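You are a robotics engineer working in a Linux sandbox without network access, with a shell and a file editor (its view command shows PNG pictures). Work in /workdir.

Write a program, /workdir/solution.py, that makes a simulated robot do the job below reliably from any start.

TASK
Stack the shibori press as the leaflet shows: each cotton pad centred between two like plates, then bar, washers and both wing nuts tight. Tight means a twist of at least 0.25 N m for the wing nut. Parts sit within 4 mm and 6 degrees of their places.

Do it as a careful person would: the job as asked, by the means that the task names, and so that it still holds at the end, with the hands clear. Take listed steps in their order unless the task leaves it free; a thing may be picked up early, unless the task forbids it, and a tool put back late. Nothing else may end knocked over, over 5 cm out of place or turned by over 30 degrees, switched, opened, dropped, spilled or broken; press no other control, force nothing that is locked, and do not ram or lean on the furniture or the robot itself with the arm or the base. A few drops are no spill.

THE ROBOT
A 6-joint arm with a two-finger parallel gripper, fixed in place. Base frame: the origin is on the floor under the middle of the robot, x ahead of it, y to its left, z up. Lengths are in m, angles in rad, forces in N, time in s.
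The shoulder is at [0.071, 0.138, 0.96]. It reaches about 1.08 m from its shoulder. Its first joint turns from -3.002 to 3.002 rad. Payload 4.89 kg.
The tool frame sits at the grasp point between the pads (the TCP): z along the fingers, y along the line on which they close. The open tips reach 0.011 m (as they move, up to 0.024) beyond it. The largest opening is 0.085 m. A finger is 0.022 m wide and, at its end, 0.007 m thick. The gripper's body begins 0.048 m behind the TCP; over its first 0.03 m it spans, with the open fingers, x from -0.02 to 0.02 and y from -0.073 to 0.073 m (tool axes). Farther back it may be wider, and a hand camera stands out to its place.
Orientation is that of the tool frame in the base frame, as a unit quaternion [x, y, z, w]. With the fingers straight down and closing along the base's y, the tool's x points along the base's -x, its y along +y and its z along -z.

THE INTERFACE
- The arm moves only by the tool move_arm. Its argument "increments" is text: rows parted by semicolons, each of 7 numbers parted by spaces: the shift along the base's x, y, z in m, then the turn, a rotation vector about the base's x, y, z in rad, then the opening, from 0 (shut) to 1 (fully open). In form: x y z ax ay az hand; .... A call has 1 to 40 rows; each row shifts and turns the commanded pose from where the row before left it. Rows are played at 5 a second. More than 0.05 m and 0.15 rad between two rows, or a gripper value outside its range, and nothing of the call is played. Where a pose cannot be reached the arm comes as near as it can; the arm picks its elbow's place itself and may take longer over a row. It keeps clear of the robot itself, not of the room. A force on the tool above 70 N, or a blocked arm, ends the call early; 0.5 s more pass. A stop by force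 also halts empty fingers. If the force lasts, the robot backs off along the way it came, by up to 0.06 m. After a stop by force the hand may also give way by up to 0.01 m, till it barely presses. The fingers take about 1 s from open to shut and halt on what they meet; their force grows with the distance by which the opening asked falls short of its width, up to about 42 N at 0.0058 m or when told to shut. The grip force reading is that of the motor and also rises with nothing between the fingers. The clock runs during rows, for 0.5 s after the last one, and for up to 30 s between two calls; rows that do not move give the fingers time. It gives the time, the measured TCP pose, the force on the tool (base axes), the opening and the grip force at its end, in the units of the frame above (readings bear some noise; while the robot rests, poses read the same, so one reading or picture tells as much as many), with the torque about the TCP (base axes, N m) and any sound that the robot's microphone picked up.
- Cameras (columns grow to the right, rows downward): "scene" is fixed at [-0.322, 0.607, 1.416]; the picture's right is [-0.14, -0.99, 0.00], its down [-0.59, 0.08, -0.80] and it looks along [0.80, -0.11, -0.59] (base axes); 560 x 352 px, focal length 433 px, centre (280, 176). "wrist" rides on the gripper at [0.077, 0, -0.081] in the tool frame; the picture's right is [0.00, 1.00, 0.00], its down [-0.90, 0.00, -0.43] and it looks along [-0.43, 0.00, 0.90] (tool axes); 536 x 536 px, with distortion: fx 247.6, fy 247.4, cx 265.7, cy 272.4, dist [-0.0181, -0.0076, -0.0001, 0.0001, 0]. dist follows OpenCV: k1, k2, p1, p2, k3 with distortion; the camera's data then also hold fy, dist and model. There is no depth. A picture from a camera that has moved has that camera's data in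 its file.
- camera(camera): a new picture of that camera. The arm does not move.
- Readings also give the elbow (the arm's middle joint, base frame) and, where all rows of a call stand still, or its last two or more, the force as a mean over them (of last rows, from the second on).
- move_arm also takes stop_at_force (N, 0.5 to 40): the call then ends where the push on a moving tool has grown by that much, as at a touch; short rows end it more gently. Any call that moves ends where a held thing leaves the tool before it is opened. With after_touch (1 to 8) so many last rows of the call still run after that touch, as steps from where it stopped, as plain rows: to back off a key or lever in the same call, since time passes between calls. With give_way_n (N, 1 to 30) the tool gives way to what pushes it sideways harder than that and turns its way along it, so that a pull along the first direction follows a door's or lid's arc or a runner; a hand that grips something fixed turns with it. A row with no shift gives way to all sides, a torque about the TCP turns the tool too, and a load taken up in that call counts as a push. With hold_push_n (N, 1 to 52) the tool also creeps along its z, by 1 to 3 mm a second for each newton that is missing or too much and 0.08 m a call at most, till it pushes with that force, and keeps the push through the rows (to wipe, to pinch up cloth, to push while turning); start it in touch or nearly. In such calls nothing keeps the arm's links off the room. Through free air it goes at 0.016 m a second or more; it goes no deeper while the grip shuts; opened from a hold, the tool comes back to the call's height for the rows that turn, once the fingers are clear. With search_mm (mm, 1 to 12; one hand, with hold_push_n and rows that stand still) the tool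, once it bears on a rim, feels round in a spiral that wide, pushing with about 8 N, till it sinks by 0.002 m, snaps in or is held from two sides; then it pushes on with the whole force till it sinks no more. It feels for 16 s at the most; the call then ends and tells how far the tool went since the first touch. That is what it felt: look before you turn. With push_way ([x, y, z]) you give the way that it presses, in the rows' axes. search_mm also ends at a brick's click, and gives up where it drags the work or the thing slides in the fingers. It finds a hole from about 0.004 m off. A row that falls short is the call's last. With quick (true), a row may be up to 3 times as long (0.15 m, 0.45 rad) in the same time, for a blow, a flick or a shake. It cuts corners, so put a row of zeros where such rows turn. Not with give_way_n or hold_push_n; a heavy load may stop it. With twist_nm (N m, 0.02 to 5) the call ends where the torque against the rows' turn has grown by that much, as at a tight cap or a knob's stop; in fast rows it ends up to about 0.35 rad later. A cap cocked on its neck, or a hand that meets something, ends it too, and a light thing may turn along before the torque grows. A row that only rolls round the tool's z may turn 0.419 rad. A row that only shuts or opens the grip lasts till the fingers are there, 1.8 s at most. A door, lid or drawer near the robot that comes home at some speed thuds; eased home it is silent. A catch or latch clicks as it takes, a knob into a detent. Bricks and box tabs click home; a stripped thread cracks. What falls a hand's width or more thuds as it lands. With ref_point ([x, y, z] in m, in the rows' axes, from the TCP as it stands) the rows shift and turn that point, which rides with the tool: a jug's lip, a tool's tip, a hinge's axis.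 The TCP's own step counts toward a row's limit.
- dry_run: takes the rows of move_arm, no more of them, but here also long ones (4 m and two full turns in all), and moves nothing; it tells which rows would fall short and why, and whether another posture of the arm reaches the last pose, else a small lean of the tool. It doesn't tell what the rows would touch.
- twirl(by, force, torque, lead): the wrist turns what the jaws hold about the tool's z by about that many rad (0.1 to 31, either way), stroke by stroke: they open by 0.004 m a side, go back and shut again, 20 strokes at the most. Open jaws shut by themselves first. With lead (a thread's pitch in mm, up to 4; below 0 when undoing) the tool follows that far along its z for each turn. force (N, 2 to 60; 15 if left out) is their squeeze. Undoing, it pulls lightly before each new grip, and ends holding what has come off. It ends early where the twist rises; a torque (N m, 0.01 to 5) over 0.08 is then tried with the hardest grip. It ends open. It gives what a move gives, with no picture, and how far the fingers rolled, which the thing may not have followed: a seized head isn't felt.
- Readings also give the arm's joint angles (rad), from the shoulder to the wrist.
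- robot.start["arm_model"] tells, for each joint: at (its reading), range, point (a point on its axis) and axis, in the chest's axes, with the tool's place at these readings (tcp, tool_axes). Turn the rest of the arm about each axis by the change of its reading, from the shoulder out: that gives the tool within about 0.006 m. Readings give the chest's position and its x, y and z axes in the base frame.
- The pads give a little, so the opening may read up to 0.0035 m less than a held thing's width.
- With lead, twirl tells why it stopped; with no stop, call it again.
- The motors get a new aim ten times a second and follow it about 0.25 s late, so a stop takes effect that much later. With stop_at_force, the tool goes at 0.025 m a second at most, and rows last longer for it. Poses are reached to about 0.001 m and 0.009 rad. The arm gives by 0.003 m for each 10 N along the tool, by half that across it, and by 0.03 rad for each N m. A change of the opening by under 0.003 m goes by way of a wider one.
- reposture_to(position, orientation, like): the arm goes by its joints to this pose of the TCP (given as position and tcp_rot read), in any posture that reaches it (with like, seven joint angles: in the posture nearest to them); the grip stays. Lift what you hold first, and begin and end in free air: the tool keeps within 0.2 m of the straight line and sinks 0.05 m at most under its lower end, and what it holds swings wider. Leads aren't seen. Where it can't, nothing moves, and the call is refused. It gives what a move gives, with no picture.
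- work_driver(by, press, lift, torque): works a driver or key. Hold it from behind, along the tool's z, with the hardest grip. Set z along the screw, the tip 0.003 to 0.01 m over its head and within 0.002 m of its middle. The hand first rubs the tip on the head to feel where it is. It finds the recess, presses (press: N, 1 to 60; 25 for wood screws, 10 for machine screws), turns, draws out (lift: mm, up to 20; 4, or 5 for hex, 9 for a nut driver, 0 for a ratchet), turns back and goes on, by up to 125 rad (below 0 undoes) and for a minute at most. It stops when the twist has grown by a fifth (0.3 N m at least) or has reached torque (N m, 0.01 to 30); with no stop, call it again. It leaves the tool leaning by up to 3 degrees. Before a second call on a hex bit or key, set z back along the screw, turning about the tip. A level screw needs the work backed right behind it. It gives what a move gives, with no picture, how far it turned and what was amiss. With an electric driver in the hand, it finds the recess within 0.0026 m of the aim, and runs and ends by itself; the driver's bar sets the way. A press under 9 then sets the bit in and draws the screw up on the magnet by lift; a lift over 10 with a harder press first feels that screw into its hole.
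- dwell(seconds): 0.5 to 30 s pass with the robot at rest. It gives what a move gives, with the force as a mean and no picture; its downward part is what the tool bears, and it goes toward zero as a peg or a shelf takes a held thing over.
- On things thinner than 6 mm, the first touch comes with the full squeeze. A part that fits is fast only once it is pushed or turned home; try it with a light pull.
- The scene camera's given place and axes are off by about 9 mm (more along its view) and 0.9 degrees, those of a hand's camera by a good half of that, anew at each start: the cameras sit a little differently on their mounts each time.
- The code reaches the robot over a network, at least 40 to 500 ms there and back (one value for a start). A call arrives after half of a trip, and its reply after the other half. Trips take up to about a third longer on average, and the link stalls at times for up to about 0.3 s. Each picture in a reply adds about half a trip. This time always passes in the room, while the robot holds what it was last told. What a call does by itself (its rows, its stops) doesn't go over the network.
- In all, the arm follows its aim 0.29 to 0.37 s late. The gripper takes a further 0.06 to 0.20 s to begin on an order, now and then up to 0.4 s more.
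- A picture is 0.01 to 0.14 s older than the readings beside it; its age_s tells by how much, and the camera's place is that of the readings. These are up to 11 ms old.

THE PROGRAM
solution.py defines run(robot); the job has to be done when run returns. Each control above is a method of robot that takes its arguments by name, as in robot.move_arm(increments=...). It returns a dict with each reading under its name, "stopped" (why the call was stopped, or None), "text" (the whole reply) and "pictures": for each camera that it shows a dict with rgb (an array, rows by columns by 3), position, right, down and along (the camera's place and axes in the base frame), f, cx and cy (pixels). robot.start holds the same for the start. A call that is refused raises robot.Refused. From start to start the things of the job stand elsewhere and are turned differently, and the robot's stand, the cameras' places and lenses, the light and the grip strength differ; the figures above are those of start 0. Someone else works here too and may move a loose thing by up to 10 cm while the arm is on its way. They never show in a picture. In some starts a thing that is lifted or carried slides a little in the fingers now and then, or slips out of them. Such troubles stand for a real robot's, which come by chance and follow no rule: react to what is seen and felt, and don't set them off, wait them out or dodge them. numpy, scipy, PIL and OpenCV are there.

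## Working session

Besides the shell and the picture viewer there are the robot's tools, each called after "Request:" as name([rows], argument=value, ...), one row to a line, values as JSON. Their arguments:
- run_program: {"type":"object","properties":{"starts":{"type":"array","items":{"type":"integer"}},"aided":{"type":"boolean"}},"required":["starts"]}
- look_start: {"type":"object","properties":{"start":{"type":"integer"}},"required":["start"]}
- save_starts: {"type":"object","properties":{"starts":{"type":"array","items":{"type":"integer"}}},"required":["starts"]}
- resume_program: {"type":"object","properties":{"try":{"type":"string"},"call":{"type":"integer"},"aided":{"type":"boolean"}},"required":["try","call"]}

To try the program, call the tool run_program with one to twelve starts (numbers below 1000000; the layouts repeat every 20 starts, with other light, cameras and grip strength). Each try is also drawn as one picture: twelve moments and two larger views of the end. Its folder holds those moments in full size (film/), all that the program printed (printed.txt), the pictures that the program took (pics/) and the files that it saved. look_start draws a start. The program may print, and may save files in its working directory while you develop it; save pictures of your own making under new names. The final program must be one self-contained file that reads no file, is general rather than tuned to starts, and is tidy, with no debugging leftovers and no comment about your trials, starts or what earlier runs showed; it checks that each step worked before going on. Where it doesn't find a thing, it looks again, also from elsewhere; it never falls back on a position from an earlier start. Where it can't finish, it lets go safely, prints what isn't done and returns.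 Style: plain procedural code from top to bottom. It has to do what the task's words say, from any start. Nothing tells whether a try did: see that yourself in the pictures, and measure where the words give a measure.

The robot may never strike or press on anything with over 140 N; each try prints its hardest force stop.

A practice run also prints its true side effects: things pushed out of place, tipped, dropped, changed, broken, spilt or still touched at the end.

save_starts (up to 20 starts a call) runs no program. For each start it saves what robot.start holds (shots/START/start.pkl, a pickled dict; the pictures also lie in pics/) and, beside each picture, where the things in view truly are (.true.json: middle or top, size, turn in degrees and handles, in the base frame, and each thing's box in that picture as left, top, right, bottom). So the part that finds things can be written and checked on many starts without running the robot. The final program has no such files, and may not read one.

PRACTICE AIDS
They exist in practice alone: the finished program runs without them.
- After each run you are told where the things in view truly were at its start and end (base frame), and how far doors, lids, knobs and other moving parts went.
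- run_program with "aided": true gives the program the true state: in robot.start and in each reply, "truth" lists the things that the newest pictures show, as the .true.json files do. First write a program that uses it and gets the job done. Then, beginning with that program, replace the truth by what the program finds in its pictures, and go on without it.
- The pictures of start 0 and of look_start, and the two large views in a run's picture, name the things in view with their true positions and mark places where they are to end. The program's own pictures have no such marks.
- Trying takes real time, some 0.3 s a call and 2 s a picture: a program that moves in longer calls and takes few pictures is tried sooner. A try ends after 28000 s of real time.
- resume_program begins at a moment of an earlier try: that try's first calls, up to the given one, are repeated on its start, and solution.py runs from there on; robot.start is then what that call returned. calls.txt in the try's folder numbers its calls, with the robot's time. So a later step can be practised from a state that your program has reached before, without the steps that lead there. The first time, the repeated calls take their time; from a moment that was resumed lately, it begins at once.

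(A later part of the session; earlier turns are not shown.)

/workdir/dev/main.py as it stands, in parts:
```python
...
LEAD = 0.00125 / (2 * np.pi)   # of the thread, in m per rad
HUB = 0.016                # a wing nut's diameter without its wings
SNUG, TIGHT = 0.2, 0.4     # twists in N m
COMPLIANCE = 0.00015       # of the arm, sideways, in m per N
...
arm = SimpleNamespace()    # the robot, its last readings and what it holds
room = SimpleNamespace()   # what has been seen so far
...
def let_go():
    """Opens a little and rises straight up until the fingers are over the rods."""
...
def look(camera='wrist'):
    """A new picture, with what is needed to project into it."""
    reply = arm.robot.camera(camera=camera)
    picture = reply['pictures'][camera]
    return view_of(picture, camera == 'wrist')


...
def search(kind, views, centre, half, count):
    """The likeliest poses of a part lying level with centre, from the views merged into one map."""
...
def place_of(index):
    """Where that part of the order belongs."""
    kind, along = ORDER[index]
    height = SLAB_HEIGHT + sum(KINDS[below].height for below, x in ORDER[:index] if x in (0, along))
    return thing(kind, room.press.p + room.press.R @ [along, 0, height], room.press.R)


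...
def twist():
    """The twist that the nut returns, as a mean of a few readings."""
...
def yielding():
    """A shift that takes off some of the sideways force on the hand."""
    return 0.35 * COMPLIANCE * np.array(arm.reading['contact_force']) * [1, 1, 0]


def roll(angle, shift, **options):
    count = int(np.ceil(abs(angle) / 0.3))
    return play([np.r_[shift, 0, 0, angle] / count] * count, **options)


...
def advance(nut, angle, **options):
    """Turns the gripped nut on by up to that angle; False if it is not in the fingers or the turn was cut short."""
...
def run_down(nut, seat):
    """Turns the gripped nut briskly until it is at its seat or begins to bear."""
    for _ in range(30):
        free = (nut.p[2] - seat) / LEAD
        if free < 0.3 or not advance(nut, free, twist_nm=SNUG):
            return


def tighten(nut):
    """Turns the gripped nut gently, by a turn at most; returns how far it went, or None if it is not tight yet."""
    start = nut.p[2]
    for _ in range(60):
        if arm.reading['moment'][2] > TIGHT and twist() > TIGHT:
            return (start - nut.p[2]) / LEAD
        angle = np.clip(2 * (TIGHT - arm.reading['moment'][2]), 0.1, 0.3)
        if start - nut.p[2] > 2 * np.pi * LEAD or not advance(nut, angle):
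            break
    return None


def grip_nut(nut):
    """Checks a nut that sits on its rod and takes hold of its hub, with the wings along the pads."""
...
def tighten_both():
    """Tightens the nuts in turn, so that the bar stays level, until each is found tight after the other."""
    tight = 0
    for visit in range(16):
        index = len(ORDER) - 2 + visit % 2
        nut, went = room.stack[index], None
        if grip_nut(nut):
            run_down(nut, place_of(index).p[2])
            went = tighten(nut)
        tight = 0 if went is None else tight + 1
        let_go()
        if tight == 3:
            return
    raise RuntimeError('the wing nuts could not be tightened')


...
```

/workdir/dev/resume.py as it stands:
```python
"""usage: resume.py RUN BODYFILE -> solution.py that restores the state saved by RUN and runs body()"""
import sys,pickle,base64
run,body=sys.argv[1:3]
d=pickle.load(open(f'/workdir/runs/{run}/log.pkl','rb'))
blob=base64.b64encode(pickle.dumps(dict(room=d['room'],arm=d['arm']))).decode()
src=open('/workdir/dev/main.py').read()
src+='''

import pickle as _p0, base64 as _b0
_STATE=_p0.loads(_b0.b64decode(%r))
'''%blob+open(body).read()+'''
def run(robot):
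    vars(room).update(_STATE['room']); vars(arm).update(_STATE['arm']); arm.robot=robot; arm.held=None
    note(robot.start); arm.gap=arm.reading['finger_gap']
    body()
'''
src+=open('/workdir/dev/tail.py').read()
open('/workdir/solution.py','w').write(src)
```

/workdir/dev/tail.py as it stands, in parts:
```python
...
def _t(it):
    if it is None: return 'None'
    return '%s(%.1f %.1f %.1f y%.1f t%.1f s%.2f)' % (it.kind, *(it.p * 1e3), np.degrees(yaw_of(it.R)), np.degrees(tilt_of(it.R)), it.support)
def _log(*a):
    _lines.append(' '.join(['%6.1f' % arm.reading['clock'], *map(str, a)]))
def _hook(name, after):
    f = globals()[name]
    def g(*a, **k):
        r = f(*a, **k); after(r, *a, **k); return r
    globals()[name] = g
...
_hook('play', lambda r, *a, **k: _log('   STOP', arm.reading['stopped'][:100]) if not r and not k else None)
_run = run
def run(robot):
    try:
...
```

```bash
cd /workdir && cut -c1-170 runs/015_start28/log.txt
```

```text
1006.2    pic 0
1006.2    conf nut(510.9 472.3 877.1 y-4.7 t0.0 s0.69) True
1006.2 inspect 14 nut(510.9 472.3 877.1 y-4.7 t0.0 s0.69) (array([ 0.3, -0. , -0. ]), True)
1016.2    settle [ 0.1 -0.3  0.2] [-0.  -0.1  0.2] p[510.6 472.8 904.4] F[-1.1  0.3  0.1] M[0.0, 0.02, 0.01] gap51.0 
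1018.2 grip_nut True p[510.6 472.3 904.4] F[ 0.1 -3.5  0.2] M[-0.02, 0.0, -0.05] gap16.1 
1018.2 run_down nut(510.7 472.5 877.1 y-4.7 t0.0 s0.00) p[510.6 472.3 904.4] F[ 0.1 -3.5  0.2] M[-0.02, 0.0, -0.05] gap16.1 
1019.2    roll -0.30 w-0.98 p[510.3 472.2 904.2] F[-0.2 -1.3 -0.6] M[-0.03, -0.03, 0.04] gap16.1 
1020.2    roll -0.30 w-1.29 p[510.3 472.2 904.1] F[0.2 0.2 0.8] M[0.04, 0.03, 0.05] gap16.1 
1027.3 regrip None p[510.8 471.7 904.5] F[-1.8 -1.   0.9] M[0.0, 0.02, -0.03] gap16.0 
1028.3    roll -0.30 w1.56 p[510.7 471.5 904.4] F[-0.7 -0.6  2.2] M[-0.02, -0.02, 0.03] gap16.0 
1029.3    roll -0.30 w1.26 p[510.5 471.4 904.3] F[-1.1 -1.   2.7] M[0.03, 0.04, 0.03] gap16.0 
1030.3    roll -0.30 w0.96 p[510.3 471.4 904.3] F[-0.9 -2.9  1.4] M[-0.02, 0.0, 0.05] gap16.0 
1031.3    roll -0.30 w0.66 p[510.1 471.4 904.2] F[-4.3  0.   2.3] M[0.0, -0.01, 0.09] gap16.0 
1032.3    roll -0.30 w0.36 p[510.  471.6 904.1] F[-3.8 -2.5  3.3] M[-0.05, 0.03, 0.04] gap16.0 
1033.3    roll -0.30 w0.06 p[509.8 471.8 904.2] F[-3.8 -0.4  3.5] M[0.0, 0.05, 0.05] gap16.0 
1034.4    roll -0.30 w-0.24 p[509.7 472.  904.1] F[-3.2 -0.4  0.2] M[0.03, 0.03, 0.03] gap16.0 
1035.4    roll -0.30 w-0.54 p[509.7 472.2 904. ] F[0.  0.7 0.8] M[-0.03, -0.01, 0.05] gap16.0 
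1036.4    roll -0.30 w-0.84 p[509.7 472.3 904. ] F[1.3 2.8 0.6] M[-0.05, 0.03, 0.07] gap16.0 
1037.4    roll -0.30 w-1.14 p[509.9 472.2 903.9] F[-2.3  3.6 -0.1] M[0.03, 0.02, 0.04] gap16.0 
1038.4    roll -0.30 w-1.44 p[510.3 472.  903.8] F[0.9 3.3 1.5] M[0.06, -0.02, 0.09] gap16.0 
1045.6 regrip None p[510.3 471.8 903. ] F[1.3 2.  0.6] M[0.06, -0.03, -0.02] gap15.8 
1046.6    roll -0.30 w1.40 p[510.2 471.8 902.8] F[ 0.4 -0.6  2.9] M[-0.03, 0.01, 0.05] gap14.8 
1047.6    roll -0.30 w1.10 p[510.2 471.8 902.7] F[-0.7 -0.4 -0.3] M[-0.02, 0.01, 0.09] gap14.8 
1048.6    roll -0.30 w0.80 p[510.1 471.9 902.7] F[-1.5 -1.   1.1] M[-0.07, -0.08, 0.13] gap14.8 
1049.6    roll -0.30 w0.51 p[510.  471.9 902.6] F[-0.5 -0.5  1.3] M[-0.05, 0.03, 0.14] gap14.8 
1050.5    roll -0.30 w0.21 p[510.  472.  902.6] F[-0.8 -0.4  0.2] M[0.02, -0.05, 0.16] gap14.8 
1051.5    roll -0.30 w-0.09 p[510.  472.  902.5] F[0.8 0.2 0.2] M[0.0, -0.05, 0.27] gap14.8 
1052.5    roll -0.26 w-0.35 p[510.  472.1 902.5] F[-0.2 -1.7  1. ] M[0.12, -0.05, 0.26] gap15.3 
1053.5    roll -0.28 w-0.63 p[510.1 472.2 902.3] F[-0.7 -0.5 -0.5] M[-0.01, 0.0, 0.39] gap15.3 
1054.5    roll -0.10 w-0.73 p[510.1 472.3 902.3] F[0.8 0.6 0.3] M[-0.08, 0.01, 0.25] gap15.3 
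1054.5 tighten None nut(510.7 472.5 875.8 y-7.1 t0.0 s0.00) p[510.1 472.3 902.3] F[0.8 0.6 0.3] M[-0.08, 0.01, 0.25] gap15.3 
1062.7    pic 1
1062.7    conf nut(604.6 368.3 877.1 y-20.5 t0.0 s0.69) True
1062.7 inspect 14 nut(604.6 368.3 877.1 y-20.5 t0.0 s0.69) (array([ 0.1, -0.2, -0. ]), True)
1070.8    settle [ 0.2 -0.   0.3] [-0.  -0.1  0.1] p[604.4 368.6 904.3] F[ 0.4 -0.6 -0.8] M[-0.01, 0.0, -0.02] gap51.4 
1072.8 grip_nut True p[604.1 368.1 904.3] F[-1.2 -3.1 -0.7] M[0.03, 0.07, 0.01] gap15.8 
1072.8 run_down nut(604.6 368.6 877.1 y-20.5 t0.0 s0.00) p[604.1 368.1 904.3] F[-1.2 -3.1 -0.7] M[0.03, 0.07, 0.01] gap15.8 
1073.8    roll -0.30 w-1.05 p[603.9 367.6 904.7] F[ 0.5 -0.7 -0.2] M[-0.05, 0.01, -0.04] gap15.2 
1074.7    roll -0.30 w-1.34 p[603.8 367.7 904.6] F[-0.1 -0.3  0.7] M[0.01, -0.02, 0.23] gap14.8 
1081.9 regrip None p[604.6 367.3 905.3] F[-0.1 -0.5  0.3] M[-0.01, 0.0, 0.08] gap14.8 
1082.9    roll -0.30 w1.50 p[604.4 367.3 905.2] F[-1.5 -3.3  1.7] M[-0.02, -0.02, 0.27] gap14.8 
1083.9    roll -0.26 w1.24 p[604.2 367.3 905.2] F[ 1.8 -2.9  2.8] M[-0.02, 0.03, 0.26] gap15.3 
1084.9    roll -0.28 w0.96 p[603.9 367.5 905.2] F[-1.8 -0.8  3.1] M[-0.12, -0.07, 0.2] gap15.3 
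1085.9    roll -0.30 w0.66 p[603.7 367.6 905.1] F[-0.1 -1.6  4.5] M[0.05, 0.04, 0.21] gap15.3 
1086.9    roll -0.30 w0.36 p[603.6 367.6 905.1] F[-4.2  0.5  5.4] M[-0.04, 0.04, 0.31] gap15.3 
1087.9    roll -0.18 w0.18 p[603.4 367.7 905. ] F[-0.5 -0.9  5.9] M[0.01, -0.01, 0.26] gap15.3 
1088.9    roll -0.28 w-0.10 p[603.4 367.8 905. ] F[0.2 1.3 2.5] M[0.06, 0.16, 0.3] gap15.3 
1089.9    roll -0.20 w-0.29 p[603.4 367.8 904.8] F[0.7 0.7 4.7] M[0.02, 0.05, 0.32] gap15.3 
1090.9    roll -0.16 w-0.45 p[603.4 367.9 904.8] F[0.8 0.8 4.7] M[-0.03, 0.0, 0.33] gap15.3 
1091.9    roll -0.14 w-0.59 p[603.4 368.  904.8] F[2.3 0.9 3. ] M[-0.05, 0.03, 0.38] gap15.3 
1092.8    roll -0.10 w-0.69 p[603.4 368.  904.7] F[-3.1  0.5  2.5] M[0.08, 0.05, 0.4] gap15.3 
1093.9    roll -0.10 w-0.79 p[603.5 368.  904.7] F[1.  0.  2.8] M[-0.06, -0.04, 0.44] gap15.3 
1096.9    twist 0.223 wrist -0.79
1097.9    roll -0.30 w-1.06 p[603.6 368.  904.4] F[ 0.8 -1.1  3.5] M[-0.03, 0.01, 1.6] gap22.2 
1100.8    twist 1.487 wrist -1.06
1100.8 tighten 3.434272126253501 nut(604.6 368.6 876.4 y142.7 t0.0 s0.00) p[603.6 368.  904.4] F[0.  0.1 3.7] M[-0.02, 0.02, 1.49] gap22.2 
1108.6    pic 2
1108.6    conf nut(511.4 472.4 875.8 y22.8 t0.0 s0.65) True
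1108.6 inspect 14 nut(511.4 472.4 875.8 y22.8 t0.0 s0.65) (array([ 0.4,  0.4, -0. ]), True)
1121.2    settle [-0.2 -0.1  0. ] [-0.  -0.5  0.1] p[510.9 472.6 903.3] F[-0.2  0.6  0.1] M[0.01, 0.0, -0.03] gap50.6 
1123.2 grip_nut True p[511.  472.4 903.3] F[ 0.6 -1.9  1.1] M[0.05, 0.09, -0.03] gap16.0 
1123.2 run_down nut(510.7 472.5 875.8 y22.8 t0.0 s0.00) p[511.  472.4 903.3] F[ 0.6 -1.9  1.1] M[0.05, 0.09, -0.03] gap16.0 
1124.2    roll -0.30 w-0.51 p[510.9 472.3 903.2] F[ 2.2 -3.5  0.9] M[-0.05, 0.05, -0.03] gap15.1 
1125.2    roll -0.30 w-0.79 p[511.  472.2 903.2] F[ 0.6 -2.5  1.2] M[-0.06, -0.2, 0.68] gap16.1 
1128.2    twist 0.377 wrist -0.80
1129.3    roll -0.10 w-0.88 p[510.9 472.2 903.2] F[-0.3 -1.7  1. ] M[-0.11, 0.19, 0.64] gap15.6 
1132.3    twist 0.440 wrist -0.89
1132.3 tighten 0.669296154463401 nut(510.7 472.5 875.7 y-15.6 t0.0 s0.00) p[510.9 472.2 903.2] F[ 0.1 -1.4 -0.1] M[-0.17, -0.05, 0.4] gap15.6 
1139.9    pic 3
1139.9    conf nut(604.5 368.4 876.4 y1.7 t0.0 s0.75) True
1139.9 inspect 14 nut(604.5 368.4 876.4 y1.7 t0.0 s0.75) (array([ 0.1, -0.2, -0. ]), True)
1154.7    settle [ 0.5 -0.7  0.4] [-0.1 -0.3 -0.2] p[604.1 369.3 903.5] F[-0.5  0.2 -0.7] M[0.01, 0.0, 0.0] gap51.1 
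1156.9 grip_nut True p[603.8 368.2 903.5] F[ 0.4 -4.3 -0.3] M[0.0, 0.04, -0.05] gap15.8 
1156.9 run_down nut(604.6 368.6 876.4 y1.7 t0.0 s0.00) p[603.8 368.2 903.5] F[ 0.4 -4.3 -0.3] M[0.0, 0.04, -0.05] gap15.8 
1157.9    roll -0.30 w-0.65 p[604.6 368.  903.3] F[-0.7 -3.8  1.2] M[-0.11, -0.05, -0.03] gap15.3 
1158.9    roll -0.30 w-0.92 p[604.7 368.1 903.3] F[-0.7 -2.9 -0.5] M[-0.09, -0.06, 1.2] gap17.5 
1161.9    twist 1.140 wrist -0.92
1161.9 tighten 0.5575471901347725 nut(604.6 368.6 876.3 y-30.2 t0.0 s0.00) p[604.8 368.1 903.3] F[-0.2 -3.7 -0.1] M[-0.15, -0.09, 1.13] gap17.5 
1169.1    pic 4
1169.1    conf nut(511.0 472.6 875.7 y11.5 t0.0 s0.71) True
1169.1 inspect 14 nut(511.0 472.6 875.7 y11.5 t0.0 s0.71) (array([ 0.1,  0.2, -0. ]), True)
1180.0    settle [ 0.3  0.4 -0. ] [-0.   0.3  0.2] p[510.4 472.1 903.2] F[-0.8  0.3  0.8] M[0.03, 0.01, 0.0] gap51.0 
1181.9 grip_nut True p[510.3 472.2 903.3] F[-0.5  1.5  0.8] M[0.01, -0.03, 0.04] gap16.0 
1182.9    roll -0.10 w-0.50 p[511.  472.4 903.2] F[-0.9  1.2 -0.9] M[-0.03, 0.02, 0.05] gap16.0 
1185.9    twist -0.003 wrist -0.50
1186.9    roll -0.10 w-0.60 p[511.  472.3 903.2] F[ 1.  -0.3 -0.5] M[-0.1, -0.07, 0.04] gap15.7 
1189.9    twist -0.037 wrist -0.60
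1190.9    roll -0.10 w-0.71 p[511.3 472.4 903.1] F[-0.5 -2.9  3.1] M[-0.04, 0.02, -0.01] gap15.0 
1193.8    twist -0.057 wrist -0.71
1194.8    roll -0.10 w-0.80 p[510.8 472.5 903. ] F[ 1.3 -3.2  0.3] M[-0.09, -0.05, 0.12] gap14.7 
1197.8    twist 0.020 wrist -0.80
1198.8    roll -0.10 w-0.89 p[510.7 472.6 903. ] F[-1.  -1.   1.8] M[-0.02, -0.04, 0.58] gap15.1 
1202.0    twist 0.340 wrist -0.90
1203.0    roll -0.10 w-0.98 p[510.6 472.6 903. ] F[2.1 0.1 0.1] M[-0.07, -0.01, 0.57] gap15.2 
1206.0    twist 0.390 wrist -0.99
1207.0    roll -0.10 w-1.08 p[510.6 472.6 902.9] F[ 1.7  0.8 -0.5] M[0.06, 0.12, 0.68] gap15.2 
1210.0    twist 0.383 wrist -1.09
1211.0    roll -0.10 w-1.18 p[510.6 472.6 902.9] F[-0.2 -1.2 -0.9] M[-0.11, -0.11, 0.68] gap15.2 
1213.9    twist 0.423 wrist -1.19
1221.9    pic 5
1221.9    conf nut(604.4 368.3 876.3 y1.4 t0.0 s0.76) True
1221.9 inspect 14 nut(604.4 368.3 876.3 y1.4 t0.0 s0.76) (array([ 0.1, -0.3, -0. ]), True)
1232.0    settle [ 0.1 -0.1 -0.3] [-0.2  0.1  0.2] p[604.5 368.7 904.1] F[-0.1 -0.3 -0.9] M[0.03, -0.01, -0.01] gap50.9 
1234.2 grip_nut True p[604.7 368.2 903.9] F[ 0.  -3.4  0.3] M[-0.01, 0.08, -0.03] gap16.2 
1235.2    roll -0.10 w-0.46 p[605.1 368.2 903.9] F[ 1.6 -4.1  0. ] M[-0.05, -0.06, 0.08] gap16.2 
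1238.2    twist 0.013 wrist -0.46
1239.2    roll -0.10 w-0.56 p[605.  368.2 903.9] F[-1.1 -3.1  0.6] M[-0.05, 0.02, 0.04] gap15.6 
1242.2    twist -0.070 wrist -0.56
1243.2    roll -0.10 w-0.67 p[605.2 367.8 903.7] F[ 1.5 -2.1  0. ] M[-0.08, -0.03, -0.13] gap15.2 
1246.2    twist -0.123 wrist -0.67
1247.4    roll -0.10 w-0.75 p[604.8 367.8 903.8] F[-0.1 -2.5  0.4] M[-0.09, 0.08, 0.13] gap14.8 
1250.4    twist 0.103 wrist -0.76
1251.4    roll -0.10 w-0.84 p[604.4 368.  904. ] F[-2.9 -3.6 -0.6] M[-0.1, -0.04, 0.66] gap15.7 
1254.4    twist 0.573 wrist -0.84
1262.0    pic 6
1262.0    conf nut(511.2 472.7 875.5 y-6.5 t0.0 s0.74) True
1262.0 inspect 14 nut(511.2 472.7 875.5 y-6.5 t0.0 s0.74) (array([ 0.1,  0.5, -0. ]), True)
1274.8    settle [ 0.  -0.2 -0.1] [ 0.3 -0.5 -0.1] p[510.7 472.7 903.1] F[ 0.3 -0.5 -0.3] M[0.0, 0.0, -0.03] gap51.3 
1277.0 grip_nut True p[510.7 472.6 903.1] F[-1.  -0.4 -0.1] M[-0.07, 0.01, -0.01] gap15.9 
1278.0    roll -0.10 w-0.81 p[509.9 472.7 903.1] F[ 1.8 -1.3  2.8] M[0.01, -0.04, 0.09] gap15.9 
1281.0    twist -0.010 wrist -0.81
1282.0    roll -0.10 w-0.91 p[509.5 472.8 903. ] F[-0.8 -0.1  0.5] M[0.01, 0.03, 0.05] gap15.5 
1285.0    twist -0.093 wrist -0.92
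1286.0    roll -0.10 w-1.01 p[509.7 472.7 903.1] F[0.  3.2 0.6] M[0.1, -0.01, -0.06] gap15.0 
1288.9    twist -0.057 wrist -1.01
1289.9    roll -0.10 w-1.11 p[509.8 472.7 903.1] F[ 0.   1.1 -0.4] M[-0.02, 0.01, 0.12] gap14.9 
1292.9    twist 0.093 wrist -1.11
1293.9    roll -0.10 w-1.19 p[510.  472.6 903. ] F[1.1 2.1 0.3] M[0.09, -0.03, 0.65] gap15.5 
1296.9    twist 0.377 wrist -1.21
1304.1 regrip None p[510.4 472.6 903.3] F[1.2 0.1 0.8] M[0.01, 0.02, 0.29] gap15.1 
1305.1    roll -0.10 w1.85 p[510.4 472.6 903.3] F[-0.8 -1.2  1. ] M[-0.12, -0.24, 0.62] gap15.6 
1308.0    twist 0.427 wrist 1.84
1309.0    roll -0.10 w1.76 p[510.3 472.7 903.2] F[-0.1 -0.4  0.2] M[-0.02, 0.01, 1.04] gap17.0 
1312.0    twist 0.953 wrist 1.76
1322.8    pic 7
1322.8    conf nut(604.6 368.2 876.2 y2.2 t0.0 s0.76) True
1322.8 inspect 14 nut(604.6 368.2 876.2 y2.2 t0.0 s0.76) (array([ 0.3, -0.2, -0. ]), True)
1334.4    settle [-0.2 -0.2  0.2] [-0.1 -0.1  0.3] p[604.8 368.8 903.5] F[-0.1 -0.2  1. ] M[0.01, 0.01, 0.0] gap50.8 
1336.6 grip_nut True p[604.7 368.2 903.7] F[-0.1 -2.  -0.1] M[-0.07, -0.07, -0.02] gap16.0 
1337.6    roll -0.10 w-0.45 p[605.2 368.1 903.7] F[ 0.8 -3.5  0.4] M[-0.2, -0.05, 0.08] gap16.0 
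1340.6    twist -0.003 wrist -0.45
1341.6    roll -0.10 w-0.54 p[604.8 368.  903.7] F[-0.3 -3.1 -0.3] M[-0.05, 0.03, 0.04] gap15.4 
1344.5    twist -0.037 wrist -0.55
1345.5    roll -0.10 w-0.66 p[604.9 367.9 903.7] F[ 0.6 -0.9  0.4] M[-0.02, 0.03, -0.03] gap15.2 
1348.5    twist -0.073 wrist -0.66
1349.5    roll -0.10 w-0.74 p[604.9 367.8 903.6] F[-1.3 -1.2  0.4] M[0.02, 0.06, 0.08] gap14.8 
1352.5    twist 0.057 wrist -0.75
1354.4    roll -0.10 w-0.83 p[604.5 368.  903.6] F[-3.1  0.6 -0.3] M[-0.02, 0.03, 0.55] gap15.4 
1357.4    twist 0.540 wrist -0.83
1362.9    pic 8
```

```bash
cd /workdir && python3 - <<'EOF'
s=open('dev/main.py').read()
s=s.replace("""    for _ in range(60):
        if arm.reading['moment'][2] > TIGHT and twist() > TIGHT:
            return (start - nut.p[2]) / LEAD
        angle = np.clip(2 * (TIGHT - arm.reading['moment'][2]), 0.1, 0.3)
        if start - nut.p[2] > 2 * np.pi * LEAD or not advance(nut, angle):
            break
    return None
""","""    for _ in range(100):
        if arm.reading['moment'][2] > TIGHT and twist() > TIGHT:
            return True
        if start - nut.p[2] > 2 * np.pi * LEAD or not advance(nut, 0.08):
            break
    return False
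""")
s=s.replace("""by a turn at most; returns how far it went, or None if it is not tight yet.""","""by a turn at most; True if it is tight then.""")
s=s.replace("""        nut, went = room.stack[index], None
        if grip_nut(nut):
            run_down(nut, place_of(index).p[2])
            went = tighten(nut)
        tight = 0 if went is None else tight + 1
""","""        nut = room.stack[index]
        held = grip_nut(nut)
        if held:
            run_down(nut, place_of(index).p[2])
        tight = tight + 1 if held and tighten(nut) else 0
""")
s=s.replace("SNUG, TIGHT = 0.2, 0.4","SNUG, TIGHT = 0.2, 0.5")
open('dev/main.py','w').write(s)
t=open('dev/tail.py').read()
t=t.replace("_run = run\n","""_hook('note', lambda r, reading: _log('   SOUND', reading.get('sound')) if reading.get('sound') else None)
_run = run
""")
open('dev/tail.py','w').write(t)
EOF
cat > dev/b1.py <<'EOF'
def body():
    for i in (12,13): room.stack[i].p=place_of(i).p
    _log(arm.reading['text'], list(arm.reading))
    tighten_both()
    for i in (12,13):
        nut=room.stack[i]
        if grip_nut(nut):
            _log('UNDO',i)
            for k in range(11):
                roll(0.1,yielding()); _log('     moving',arm.reading['moment'][2]); twist()
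            _log('REDO',i)
            tighten(nut)
        let_go()
    nut=room.stack[12]
    if grip_nut(nut):
        _log('FORCE')
        for k in range(14):
            roll(-0.1,yielding()); _log(arm.reading['text'][-200:].replace('\n',' ')) if k>8 else None
    let_go()
    look()
EOF
python3 dev/resume.py 014_start28 dev/b1.py && python3 -c "import solution"
```

```text
(no output)
```

Request:
resume_program(try="014_start28", call=423)

```text
start 28: the program ran to its end; ended at 1562 s after 452 calls; force stops 0; side effects: none; picture: runs/016_start28/film.png
truly, at the start (base frame, m): press base middle [0.557, 0.42, 0.824], turned 132.0 degrees; red diamond plate middle [0.394, 0.585, 0.762], turned -45.0 degrees; pleated cotton pad middle [0.732, 0.091, 0.756], turned -135.0 degrees; red diamond plate middle [0.631, 0.2, 0.762], turned -45.0 degrees; yellow round plate middle [0.468, 0.659, 0.762], turned -45.0 degrees; pleated cotton pad middle [0.815, 0.174, 0.756], turned -135.0 degrees; yellow round plate middle [0.78, 0.348, 0.762], turned -45.0 degrees; green square plate middle [0.32, 0.511, 0.762], turned -45.0 degrees; pleated cotton pad middle [0.898, 0.258, 0.756], turned -135.0 degrees; green square plate middle [0.705, 0.274, 0.762], turned -45.0 degrees; clamp bar middle [0.483, 0.362, 0.756], turned -45.0 degrees; steel washer middle [0.214, 0.61, 0.759], turned 135.0 degrees; steel washer middle [0.263, 0.659, 0.759], turned 135.0 degrees; wing nut middle [0.316, 0.712, 0.759], turned 135.0 degrees; wing nut middle [0.341, 0.764, 0.759], turned -12.0 degrees; press board middle [0.555, 0.435, 0.751], turned -45.0 degrees
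truly, at the end (base frame, m): press base middle [0.537, 0.403, 0.824], turned 108.0 degrees; red diamond plate middle [0.536, 0.403, 0.775], turned -72.0 degrees; pleated cotton pad middle [0.539, 0.402, 0.816], turned 108.0 degrees; red diamond plate middle [0.538, 0.404, 0.797], turned -71.0 degrees; yellow round plate middle [0.538, 0.402, 0.827], turned 108.0 degrees; pleated cotton pad middle [0.537, 0.404, 0.786], turned 108.0 degrees; yellow round plate middle [0.537, 0.402, 0.805], turned -72.0 degrees; green square plate middle [0.538, 0.403, 0.856], turned 109.0 degrees; pleated cotton pad middle [0.539, 0.403, 0.845], turned 108.0 degrees; green square plate middle [0.538, 0.402, 0.835], turned -72.0 degrees; clamp bar middle [0.537, 0.403, 0.867], turned -71.0 degrees; steel washer middle [0.514, 0.47, 0.875], turned 13.0 degrees; wing nut middle [0.515, 0.469, 0.887], turned -40.0 degrees; wing nut middle [0.559, 0.337, 0.888], turned -22.0 degrees; press board middle [0.555, 0.435, 0.751], turned -45.0 degrees; shibori press leaflet middle [0.759, 0.638, 0.873], turned -45.0 degrees
end 1561.8 []
```

```bash
cd /workdir && python3 - <<'EOF'
import re
out=[]
for l in open('runs/016_start28/log.txt'):
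    m=re.match(r'\s*[\d.]+\s+roll \S+ w(\S+) .*M\[\S+ \S+ (\S+)\] gap(\S+)',l)
    if m: out.append('%s:%s'%(m[1],m[2])); continue
    m=re.match(r'\s*[\d.]+\s+twist (\S+)',l)
    if m: out.append('[%s]'%m[1]); continue
    m=re.match(r'\s*[\d.]+\s+moving (\S+)',l)
    if m: out.append('%s'%m[1]); continue
    if re.search('pic|conf|settle|inspect|run_down',l): continue
    if out: print('    ',' '.join(out)); out=[]
    print(l.rstrip()[:400])
EOF
```

```text
1023.1 grip_nut True p[511.4 472.  904.4] F[0.3 0.4 0.2] M[-0.05, 0.0, -0.03] gap15.8
     -0.74:0.04 -0.82:0.04 -0.90:0.06 -0.98:0.03 -1.06:0.03 -1.14:0.03 -1.22:0.08
1037.5 regrip None p[510.4 472.1 904.9] F[ 0.2  0.7 -0.2] M[0.03, 0.0, 0.05] gap16.1
     1.83:0.05 1.75:0.01 1.67:0.08 1.59:0.01 1.51:0.06 1.43:0.04 1.35:0.0 1.27:0.03 1.20:0.03 1.12:0.02 1.03:0.04 0.96:0.05 0.87:0.01 0.79:0.07 0.71:0.02 0.63:0.03 0.55:0.06 0.48:0.0 0.40:0.04 0.31:0.0 0.24:0.06 0.16:0.04 0.07:0.03 -0.00:0.01 -0.09:0.03 -0.16:0.02 -0.24:0.06 -0.33:0.04 -0.40:0.05 -0.49:0.03 -0.56:0.03 -0.64:0.02 -0.73:0.05 -0.80:0.06 -0.89:0.03 -0.97:0.05 -1.04:0.06 -1.12:0.07 -1.21:0.02
1085.9 regrip None p[510.  472.4 904.5] F[-0.3 -0.1  1. ] M[0.05, 0.03, 0.02] gap15.8
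     1.86:0.06 1.77:0.02 1.70:0.1 1.62:0.05 1.54:0.06 1.46:0.06 1.38:0.07 1.30:0.02 1.21:-0.03 1.14:0.04 1.06:0.1 0.98:0.08 0.90:0.09 0.82:0.12 0.74:0.1 0.66:0.09 0.58:0.11 0.50:0.1 0.42:0.14 0.34:0.08 0.26:0.14 0.18:0.2 0.10:0.26 0.03:0.21 -0.06:0.09 -0.14:0.21 -0.21:0.27 -0.29:0.26 -0.38:0.25 -0.45:0.25 -0.53:0.16 -0.61:0.3 -0.69:0.37
1119.8 tighten False nut(510.7 472.5 875.8 y-4.5 t0.0 s0.00) p[510.3 472.2 904.2] F[-0.5 -1.   0.2] M[0.0, -0.09, 0.37] gap15.2
1141.7 grip_nut True p[604.8 367.8 905. ] F[-0.6 -3.9 -0.1] M[-0.05, 0.03, -0.02] gap15.8
     -0.77:0.1 -0.86:0.11 -0.94:-0.01 -1.02:-0.02 -1.10:0.02 -1.17:0.17 -1.25:0.09
1155.8 regrip None p[604.7 367.2 904.9] F[2.3 2.2 0. ] M[0.05, -0.03, 0.08] gap14.9
     1.80:0.14 1.72:0.18 1.65:0.22 1.57:0.22 1.48:0.17 1.41:0.2 1.33:0.21 1.25:0.17 1.17:0.22 1.09:0.17 1.01:0.2 0.93:0.17 0.85:0.24 0.77:0.2 0.69:0.21 0.60:0.15 0.53:0.23 0.45:0.22 0.37:0.24 0.29:0.24 0.21:0.27 0.13:0.26 0.05:0.27 -0.03:0.27 -0.11:0.27 -0.19:0.31 -0.27:0.32 -0.35:0.33 -0.43:0.35 -0.51:0.32 -0.59:0.36 -0.67:0.37 -0.75:0.43 -0.83:0.59 [0.523]
1193.6 tighten True nut(604.6 368.6 876.4 y155.4 t0.0 s0.00) p[602.8 368.1 904.4] F[ 0.8 -0.3  0.3] M[-0.06, 0.11, 0.49] gap15.5
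1218.1 grip_nut True p[510.3 472.2 903.1] F[ 0.3 -0.1 -0.2] M[-0.01, -0.04, 0.01] gap15.9
     -0.25:0.1 -0.34:0.04 -0.42:0.0 -0.50:-0.02 -0.57:0.16 -0.64:0.52 [0.327] -0.72:0.54 [0.327] -0.80:0.62 [0.407] -0.88:0.69 [0.417] -0.96:0.63 [0.407] -1.04:0.65 [0.393] -1.12:0.6 [0.403] -1.19:0.68 [0.437]
1264.2 regrip None p[510.  472.4 903.4] F[ 2.  -1.  -0.6] M[-0.05, 0.03, 0.32] gap15.7
     1.87:0.65 [0.400] 1.79:0.7 [0.433] 1.72:1.1 [0.987]
1277.1 tighten True nut(510.7 472.5 875.6 y-41.8 t0.0 s0.00) p[509.7 472.7 903.5] F[ 1.6 -0.2 -1.9] M[0.04, 0.05, 0.95] gap17.0
1304.2 grip_nut True p[604.6 368.1 904. ] F[ 0.  -1.4  2.2] M[-0.07, -0.05, 0.0] gap16.0
     -0.43:0.04 -0.51:0.03 -0.59:-0.06 -0.67:-0.01 -0.75:0.04 -0.81:0.48 -0.87:1.12 [0.977]
1314.2 tighten True nut(604.6 368.6 876.3 y-27.3 t0.0 s0.00) p[604.  368.1 904. ] F[-1.1 -1.4  1.8] M[-0.06, -0.14, 0.91] gap16.4
1332.6 grip_nut True p[510.5 472.3 903.3] F[-0.9 -3.4  1.6] M[-0.08, 0.02, -0.01] gap16.1
1332.6 UNDO 12
     -0.06 [-0.003] -0.04 [0.063] 0.02 [0.087] -0.15 [-0.017] -0.5 [-0.243] -0.51 [-0.320] -0.52 [-0.297] -0.44 [-0.270] -0.53 [-0.287] -0.47 [-0.270] -0.45 [-0.267]
1376.3 REDO 12
     0.13:0.14 0.06:0.29 -0.03:0.2 -0.10:0.25 -0.18:0.17 -0.27:0.15 -0.35:0.08 -0.43:0.01 -0.51:0.03 -0.60:-0.02 -0.67:0.17 -0.73:0.52 [0.283] -0.81:0.53 [0.397] -0.89:0.67 [0.380] -0.97:0.64 [0.407] -1.05:0.63 [0.393] -1.13:0.61 [0.400] -1.21:0.63 [0.450]
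1422.6 regrip None p[510.6 472.5 902.6] F[ 0.1 -0.5  0. ] M[-0.01, -0.04, 0.33] gap15.5
     1.85:0.71 [0.447] 1.77:0.63 [0.527]
1430.5 tighten True nut(510.7 472.5 875.3 y-102.3 t0.0 s0.00) p[510.5 472.5 902.5] F[-0.6 -0.1  0.6] M[0.02, -0.25, 0.54] gap15.8
1457.8 grip_nut True p[604.6 368.  904.3] F[-0.4 -1.4  0.2] M[-0.09, -0.05, -0.03] gap16.2
1457.8 UNDO 13
     -0.05 [0.017] -0.04 [0.067] 0.11 [0.123] -0.16 [-0.043] -0.34 [-0.157] -0.35 [-0.140] -0.38 [-0.173] -0.35 [-0.153] -0.26 [-0.167] -0.31 [-0.137] -0.29 [-0.123]
1501.7 REDO 13
     0.68:0.15 0.60:0.21 0.52:0.18 0.44:0.13 0.36:0.17 0.28:0.11 0.19:0.07 0.11:0.0 0.03:-0.01 -0.05:0.0 -0.12:0.08 -0.20:0.37 -0.28:0.4 -0.36:0.37 -0.44:0.41 -0.51:0.4 -0.60:0.44 -0.67:0.47 -0.75:0.44 -0.83:0.58 [0.510]
1524.6 tighten True nut(604.6 368.6 876.0 y-87.6 t0.0 s0.00) p[604.  368.1 903.9] F[0.6 0.5 0.6] M[-0.07, 0.04, 0.51] gap15.2
1542.6 grip_nut True p[510.9 472.4 903.1] F[ 0.3 -1.4  0.3] M[0.03, 0.04, 0.02] gap16.1
1542.6 FORCE
     -0.99:0.03 -1.10:0.01 -1.20:-0.07 -1.29:0.13 -1.37:0.85 -1.46:1.23 -1.55:1.46 -1.64:1.81 -1.73:2.26 -1.84:1.8
1552.8 elbow: [0.2231, 0.1178, 1.3363] joints allow a turn about the tool's z of: [1.047, -4.887] chest position: [0.0001, 0.0001, 0.96] chest axes: [[1.0, 0.0, -0.0002], [0.0, 1.0, 0.0], [0.0002, 0.0, 1.0]]
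     -1.94:1.75
1553.7 bow: [0.2231, 0.1178, 1.3363] joints allow a turn about the tool's z of: [1.047, -5.061] chest position: [-0.0, 0.0, 0.96] chest axes: [[1.0, 0.0, -0.0002], [0.0, 1.0, 0.0001], [0.0002, -0.0001, 1.0]]
     -2.04:1.8
1554.8 w: [0.2231, 0.1178, 1.3363] joints allow a turn about the tool's z of: [0.873, -5.061] chest position: [0.0001, 0.0, 0.96] chest axes: [[1.0, 0.0, -0.0002], [0.0, 1.0, 0.0001], [0.0002, -0.0001, 1.0]]
     -2.14:1.89
1555.8 ow: [0.2203, 0.1164, 1.335] joints allow a turn about the tool's z of: [0.873, -5.236] chest position: [0.0001, 0.0, 0.96] chest axes: [[1.0, 0.0, -0.0003], [0.0, 1.0, 0.0001], [0.0003, -0.0001, 1.0]]
     -2.28:0.72
1556.8 lbow: [0.2183, 0.1167, 1.3352] joints allow a turn about the tool's z of: [0.698, -5.236] chest position: [-0.0001, 0.0005, 0.96] chest axes: [[1.0, 0.0, 0.0], [0.0, 1.0, -0.0004], [0.0, 0.0004, 1.0]]
```

```bash
cd /workdir && cat > dev/tl.py <<'EOF'
import re,sys
out=[]
for l in open(f'/workdir/runs/{sys.argv[1]}/log.txt'):
    m=re.match(r'\s*[\d.]+\s+roll \S+ w(\S+) .*M\[\S+ \S+ (\S+)\] gap(\S+)',l)
    if m: out.append('%d'%round(100*float(m[2]))); continue
    m=re.match(r'\s*[\d.]+\s+twist (\S+)',l)
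    if m: out.append('[%.0f]'%(100*float(m[1]))); continue
    m=re.match(r'\s*[\d.]+\s+moving (\S+)',l)
    if m: out.append('%s'%m[1]); continue
    if 'regrip' in l: out.append('|'); continue
    if not re.search('tighten|UNDO|REDO|grip_nut F|SOUND',l): continue
    print(l.rstrip()[:75],'   ',' '.join(out[-70:])); out=[]
print(' '.join(out))
EOF
cat > dev/b1.py <<'EOF'
def body():
    global TIGHT
    for i in (12,13): room.stack[i].p=place_of(i).p
    for i,lim in ((13,0.12),(12,0.12),(13,0.25),(12,0.25),(13,None),(12,None),(13,None)):
        nut=room.stack[i]
        if grip_nut(nut):
            if lim is None: tighten(nut)
            else:
                m=0
                for k in range(90):
                    advance(nut,0.1); m=0.5*m+0.5*arm.reading['moment'][2]
                    if m>lim: break
                _log('tighten stage',i,lim,_t(nut))
        let_go()
    look()
EOF
python3 dev/resume.py 014_start28 dev/b1.py && python3 -c "import solution"
```

```text
(no output)
```

Request:
resume_program(try="014_start28", call=423)

```text
start 28: the program ran to its end; ended at 1410 s after 293 calls; force stops 0; side effects: none; picture: runs/017_start28/film.png
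truly, at the start (base frame, m): press base middle [0.557, 0.42, 0.824], turned 132.0 degrees; red diamond plate middle [0.394, 0.585, 0.762], turned -45.0 degrees; pleated cotton pad middle [0.732, 0.091, 0.756], turned -135.0 degrees; red diamond plate middle [0.631, 0.2, 0.762], turned -45.0 degrees; yellow round plate middle [0.468, 0.659, 0.762], turned -45.0 degrees; pleated cotton pad middle [0.815, 0.174, 0.756], turned -135.0 degrees; yellow round plate middle [0.78, 0.348, 0.762], turned -45.0 degrees; green square plate middle [0.32, 0.511, 0.762], turned -45.0 degrees; pleated cotton pad middle [0.898, 0.258, 0.756], turned -135.0 degrees; green square plate middle [0.705, 0.274, 0.762], turned -45.0 degrees; clamp bar middle [0.483, 0.362, 0.756], turned -45.0 degrees; steel washer middle [0.214, 0.61, 0.759], turned 135.0 degrees; steel washer middle [0.263, 0.659, 0.759], turned 135.0 degrees; wing nut middle [0.316, 0.712, 0.759], turned 135.0 degrees; wing nut middle [0.341, 0.764, 0.759], turned -12.0 degrees; press board middle [0.555, 0.435, 0.751], turned -45.0 degrees
truly, at the end (base frame, m): press base middle [0.557, 0.42, 0.824], turned 132.0 degrees; red diamond plate middle [0.557, 0.42, 0.775], turned -49.0 degrees; pleated cotton pad middle [0.559, 0.42, 0.816], turned 132.0 degrees; red diamond plate middle [0.558, 0.421, 0.797], turned -48.0 degrees; yellow round plate middle [0.558, 0.42, 0.827], turned 132.0 degrees; pleated cotton pad middle [0.557, 0.421, 0.786], turned 132.0 degrees; yellow round plate middle [0.558, 0.42, 0.805], turned -48.0 degrees; green square plate middle [0.558, 0.42, 0.856], turned 132.0 degrees; pleated cotton pad middle [0.559, 0.421, 0.845], turned 131.0 degrees; green square plate middle [0.558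, 0.42, 0.835], turned -48.0 degrees; clamp bar middle [0.558, 0.421, 0.867], turned -48.0 degrees; steel washer middle [0.604, 0.369, 0.876], turned 15.0 degrees; steel washer middle [0.511, 0.473, 0.876], turned 36.0 degrees; wing nut middle [0.511, 0.472, 0.888], turned 170.0 degrees; wing nut middle [0.604, 0.368, 0.887], turned 173.0 degrees; press board middle [0.555, 0.435, 0.751], turned -45.0 degrees
end 1409.6 []
```

```bash
cd /workdir && python3 dev/tl.py 017_start28
```

```text
1079.8 tighten stage 13 0.12 nut(604.6 368.6 876.2 y87.3 t0.0 s0.00)     1 7 0 3 5 4 | 7 7 4 2 6 2 5 2 1 2 7 5 7 7 2 4 7 3 4 3 5 3 2 5 4 5 6 7 9 9 7 | 1 0 6 10 10 12 12 16
1128.7 tighten stage 12 0.12 nut(510.7 472.5 876.7 y-118.0 t0.0 s0.00)     9 11 10 7 11 11 | 3 10 10 10 6 1 -2 13 11 10 8 13 13 16
1161.2 tighten stage 13 0.25 nut(604.6 368.6 876.0 y65.6 t0.0 s0.00)     11 2 -1 7 23 29 26 29
1205.1 tighten stage 12 0.25 nut(510.7 472.5 876.4 y6.8 t0.0 s0.00)     4 5 -3 13 22 17 20 22 8 24 25 25 25 30
1306.6 tighten True nut(604.6 368.6 875.6 y-23.6 t0.0 s0.00) p[603.9 368.1      11 3 1 -3 9 41 36 46 45 52 [27] 52 [26] 55 [27] 49 61 [31] 39 54 [35] 48 61 [40] 59 [39] 62 [39] 67 [39] 64 [43] 69 [41] 70 [44] 73 [49] 69 [48] 76 [53]
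1369.5 tighten True nut(510.7 472.5 876.2 y-35.1 t0.0 s0.00) p[510.8 472.4      9 7 0 -4 11 34 42 46 49 56 [26] 53 [29] 52 [28] 53 [31] 56 [30] 50 | 97 [88]
1405.0 tighten True nut(604.6 368.6 875.5 y-34.8 t0.0 s0.00) p[604.3 367.9      10 3 -1 -5 10 46 84 [53]
```

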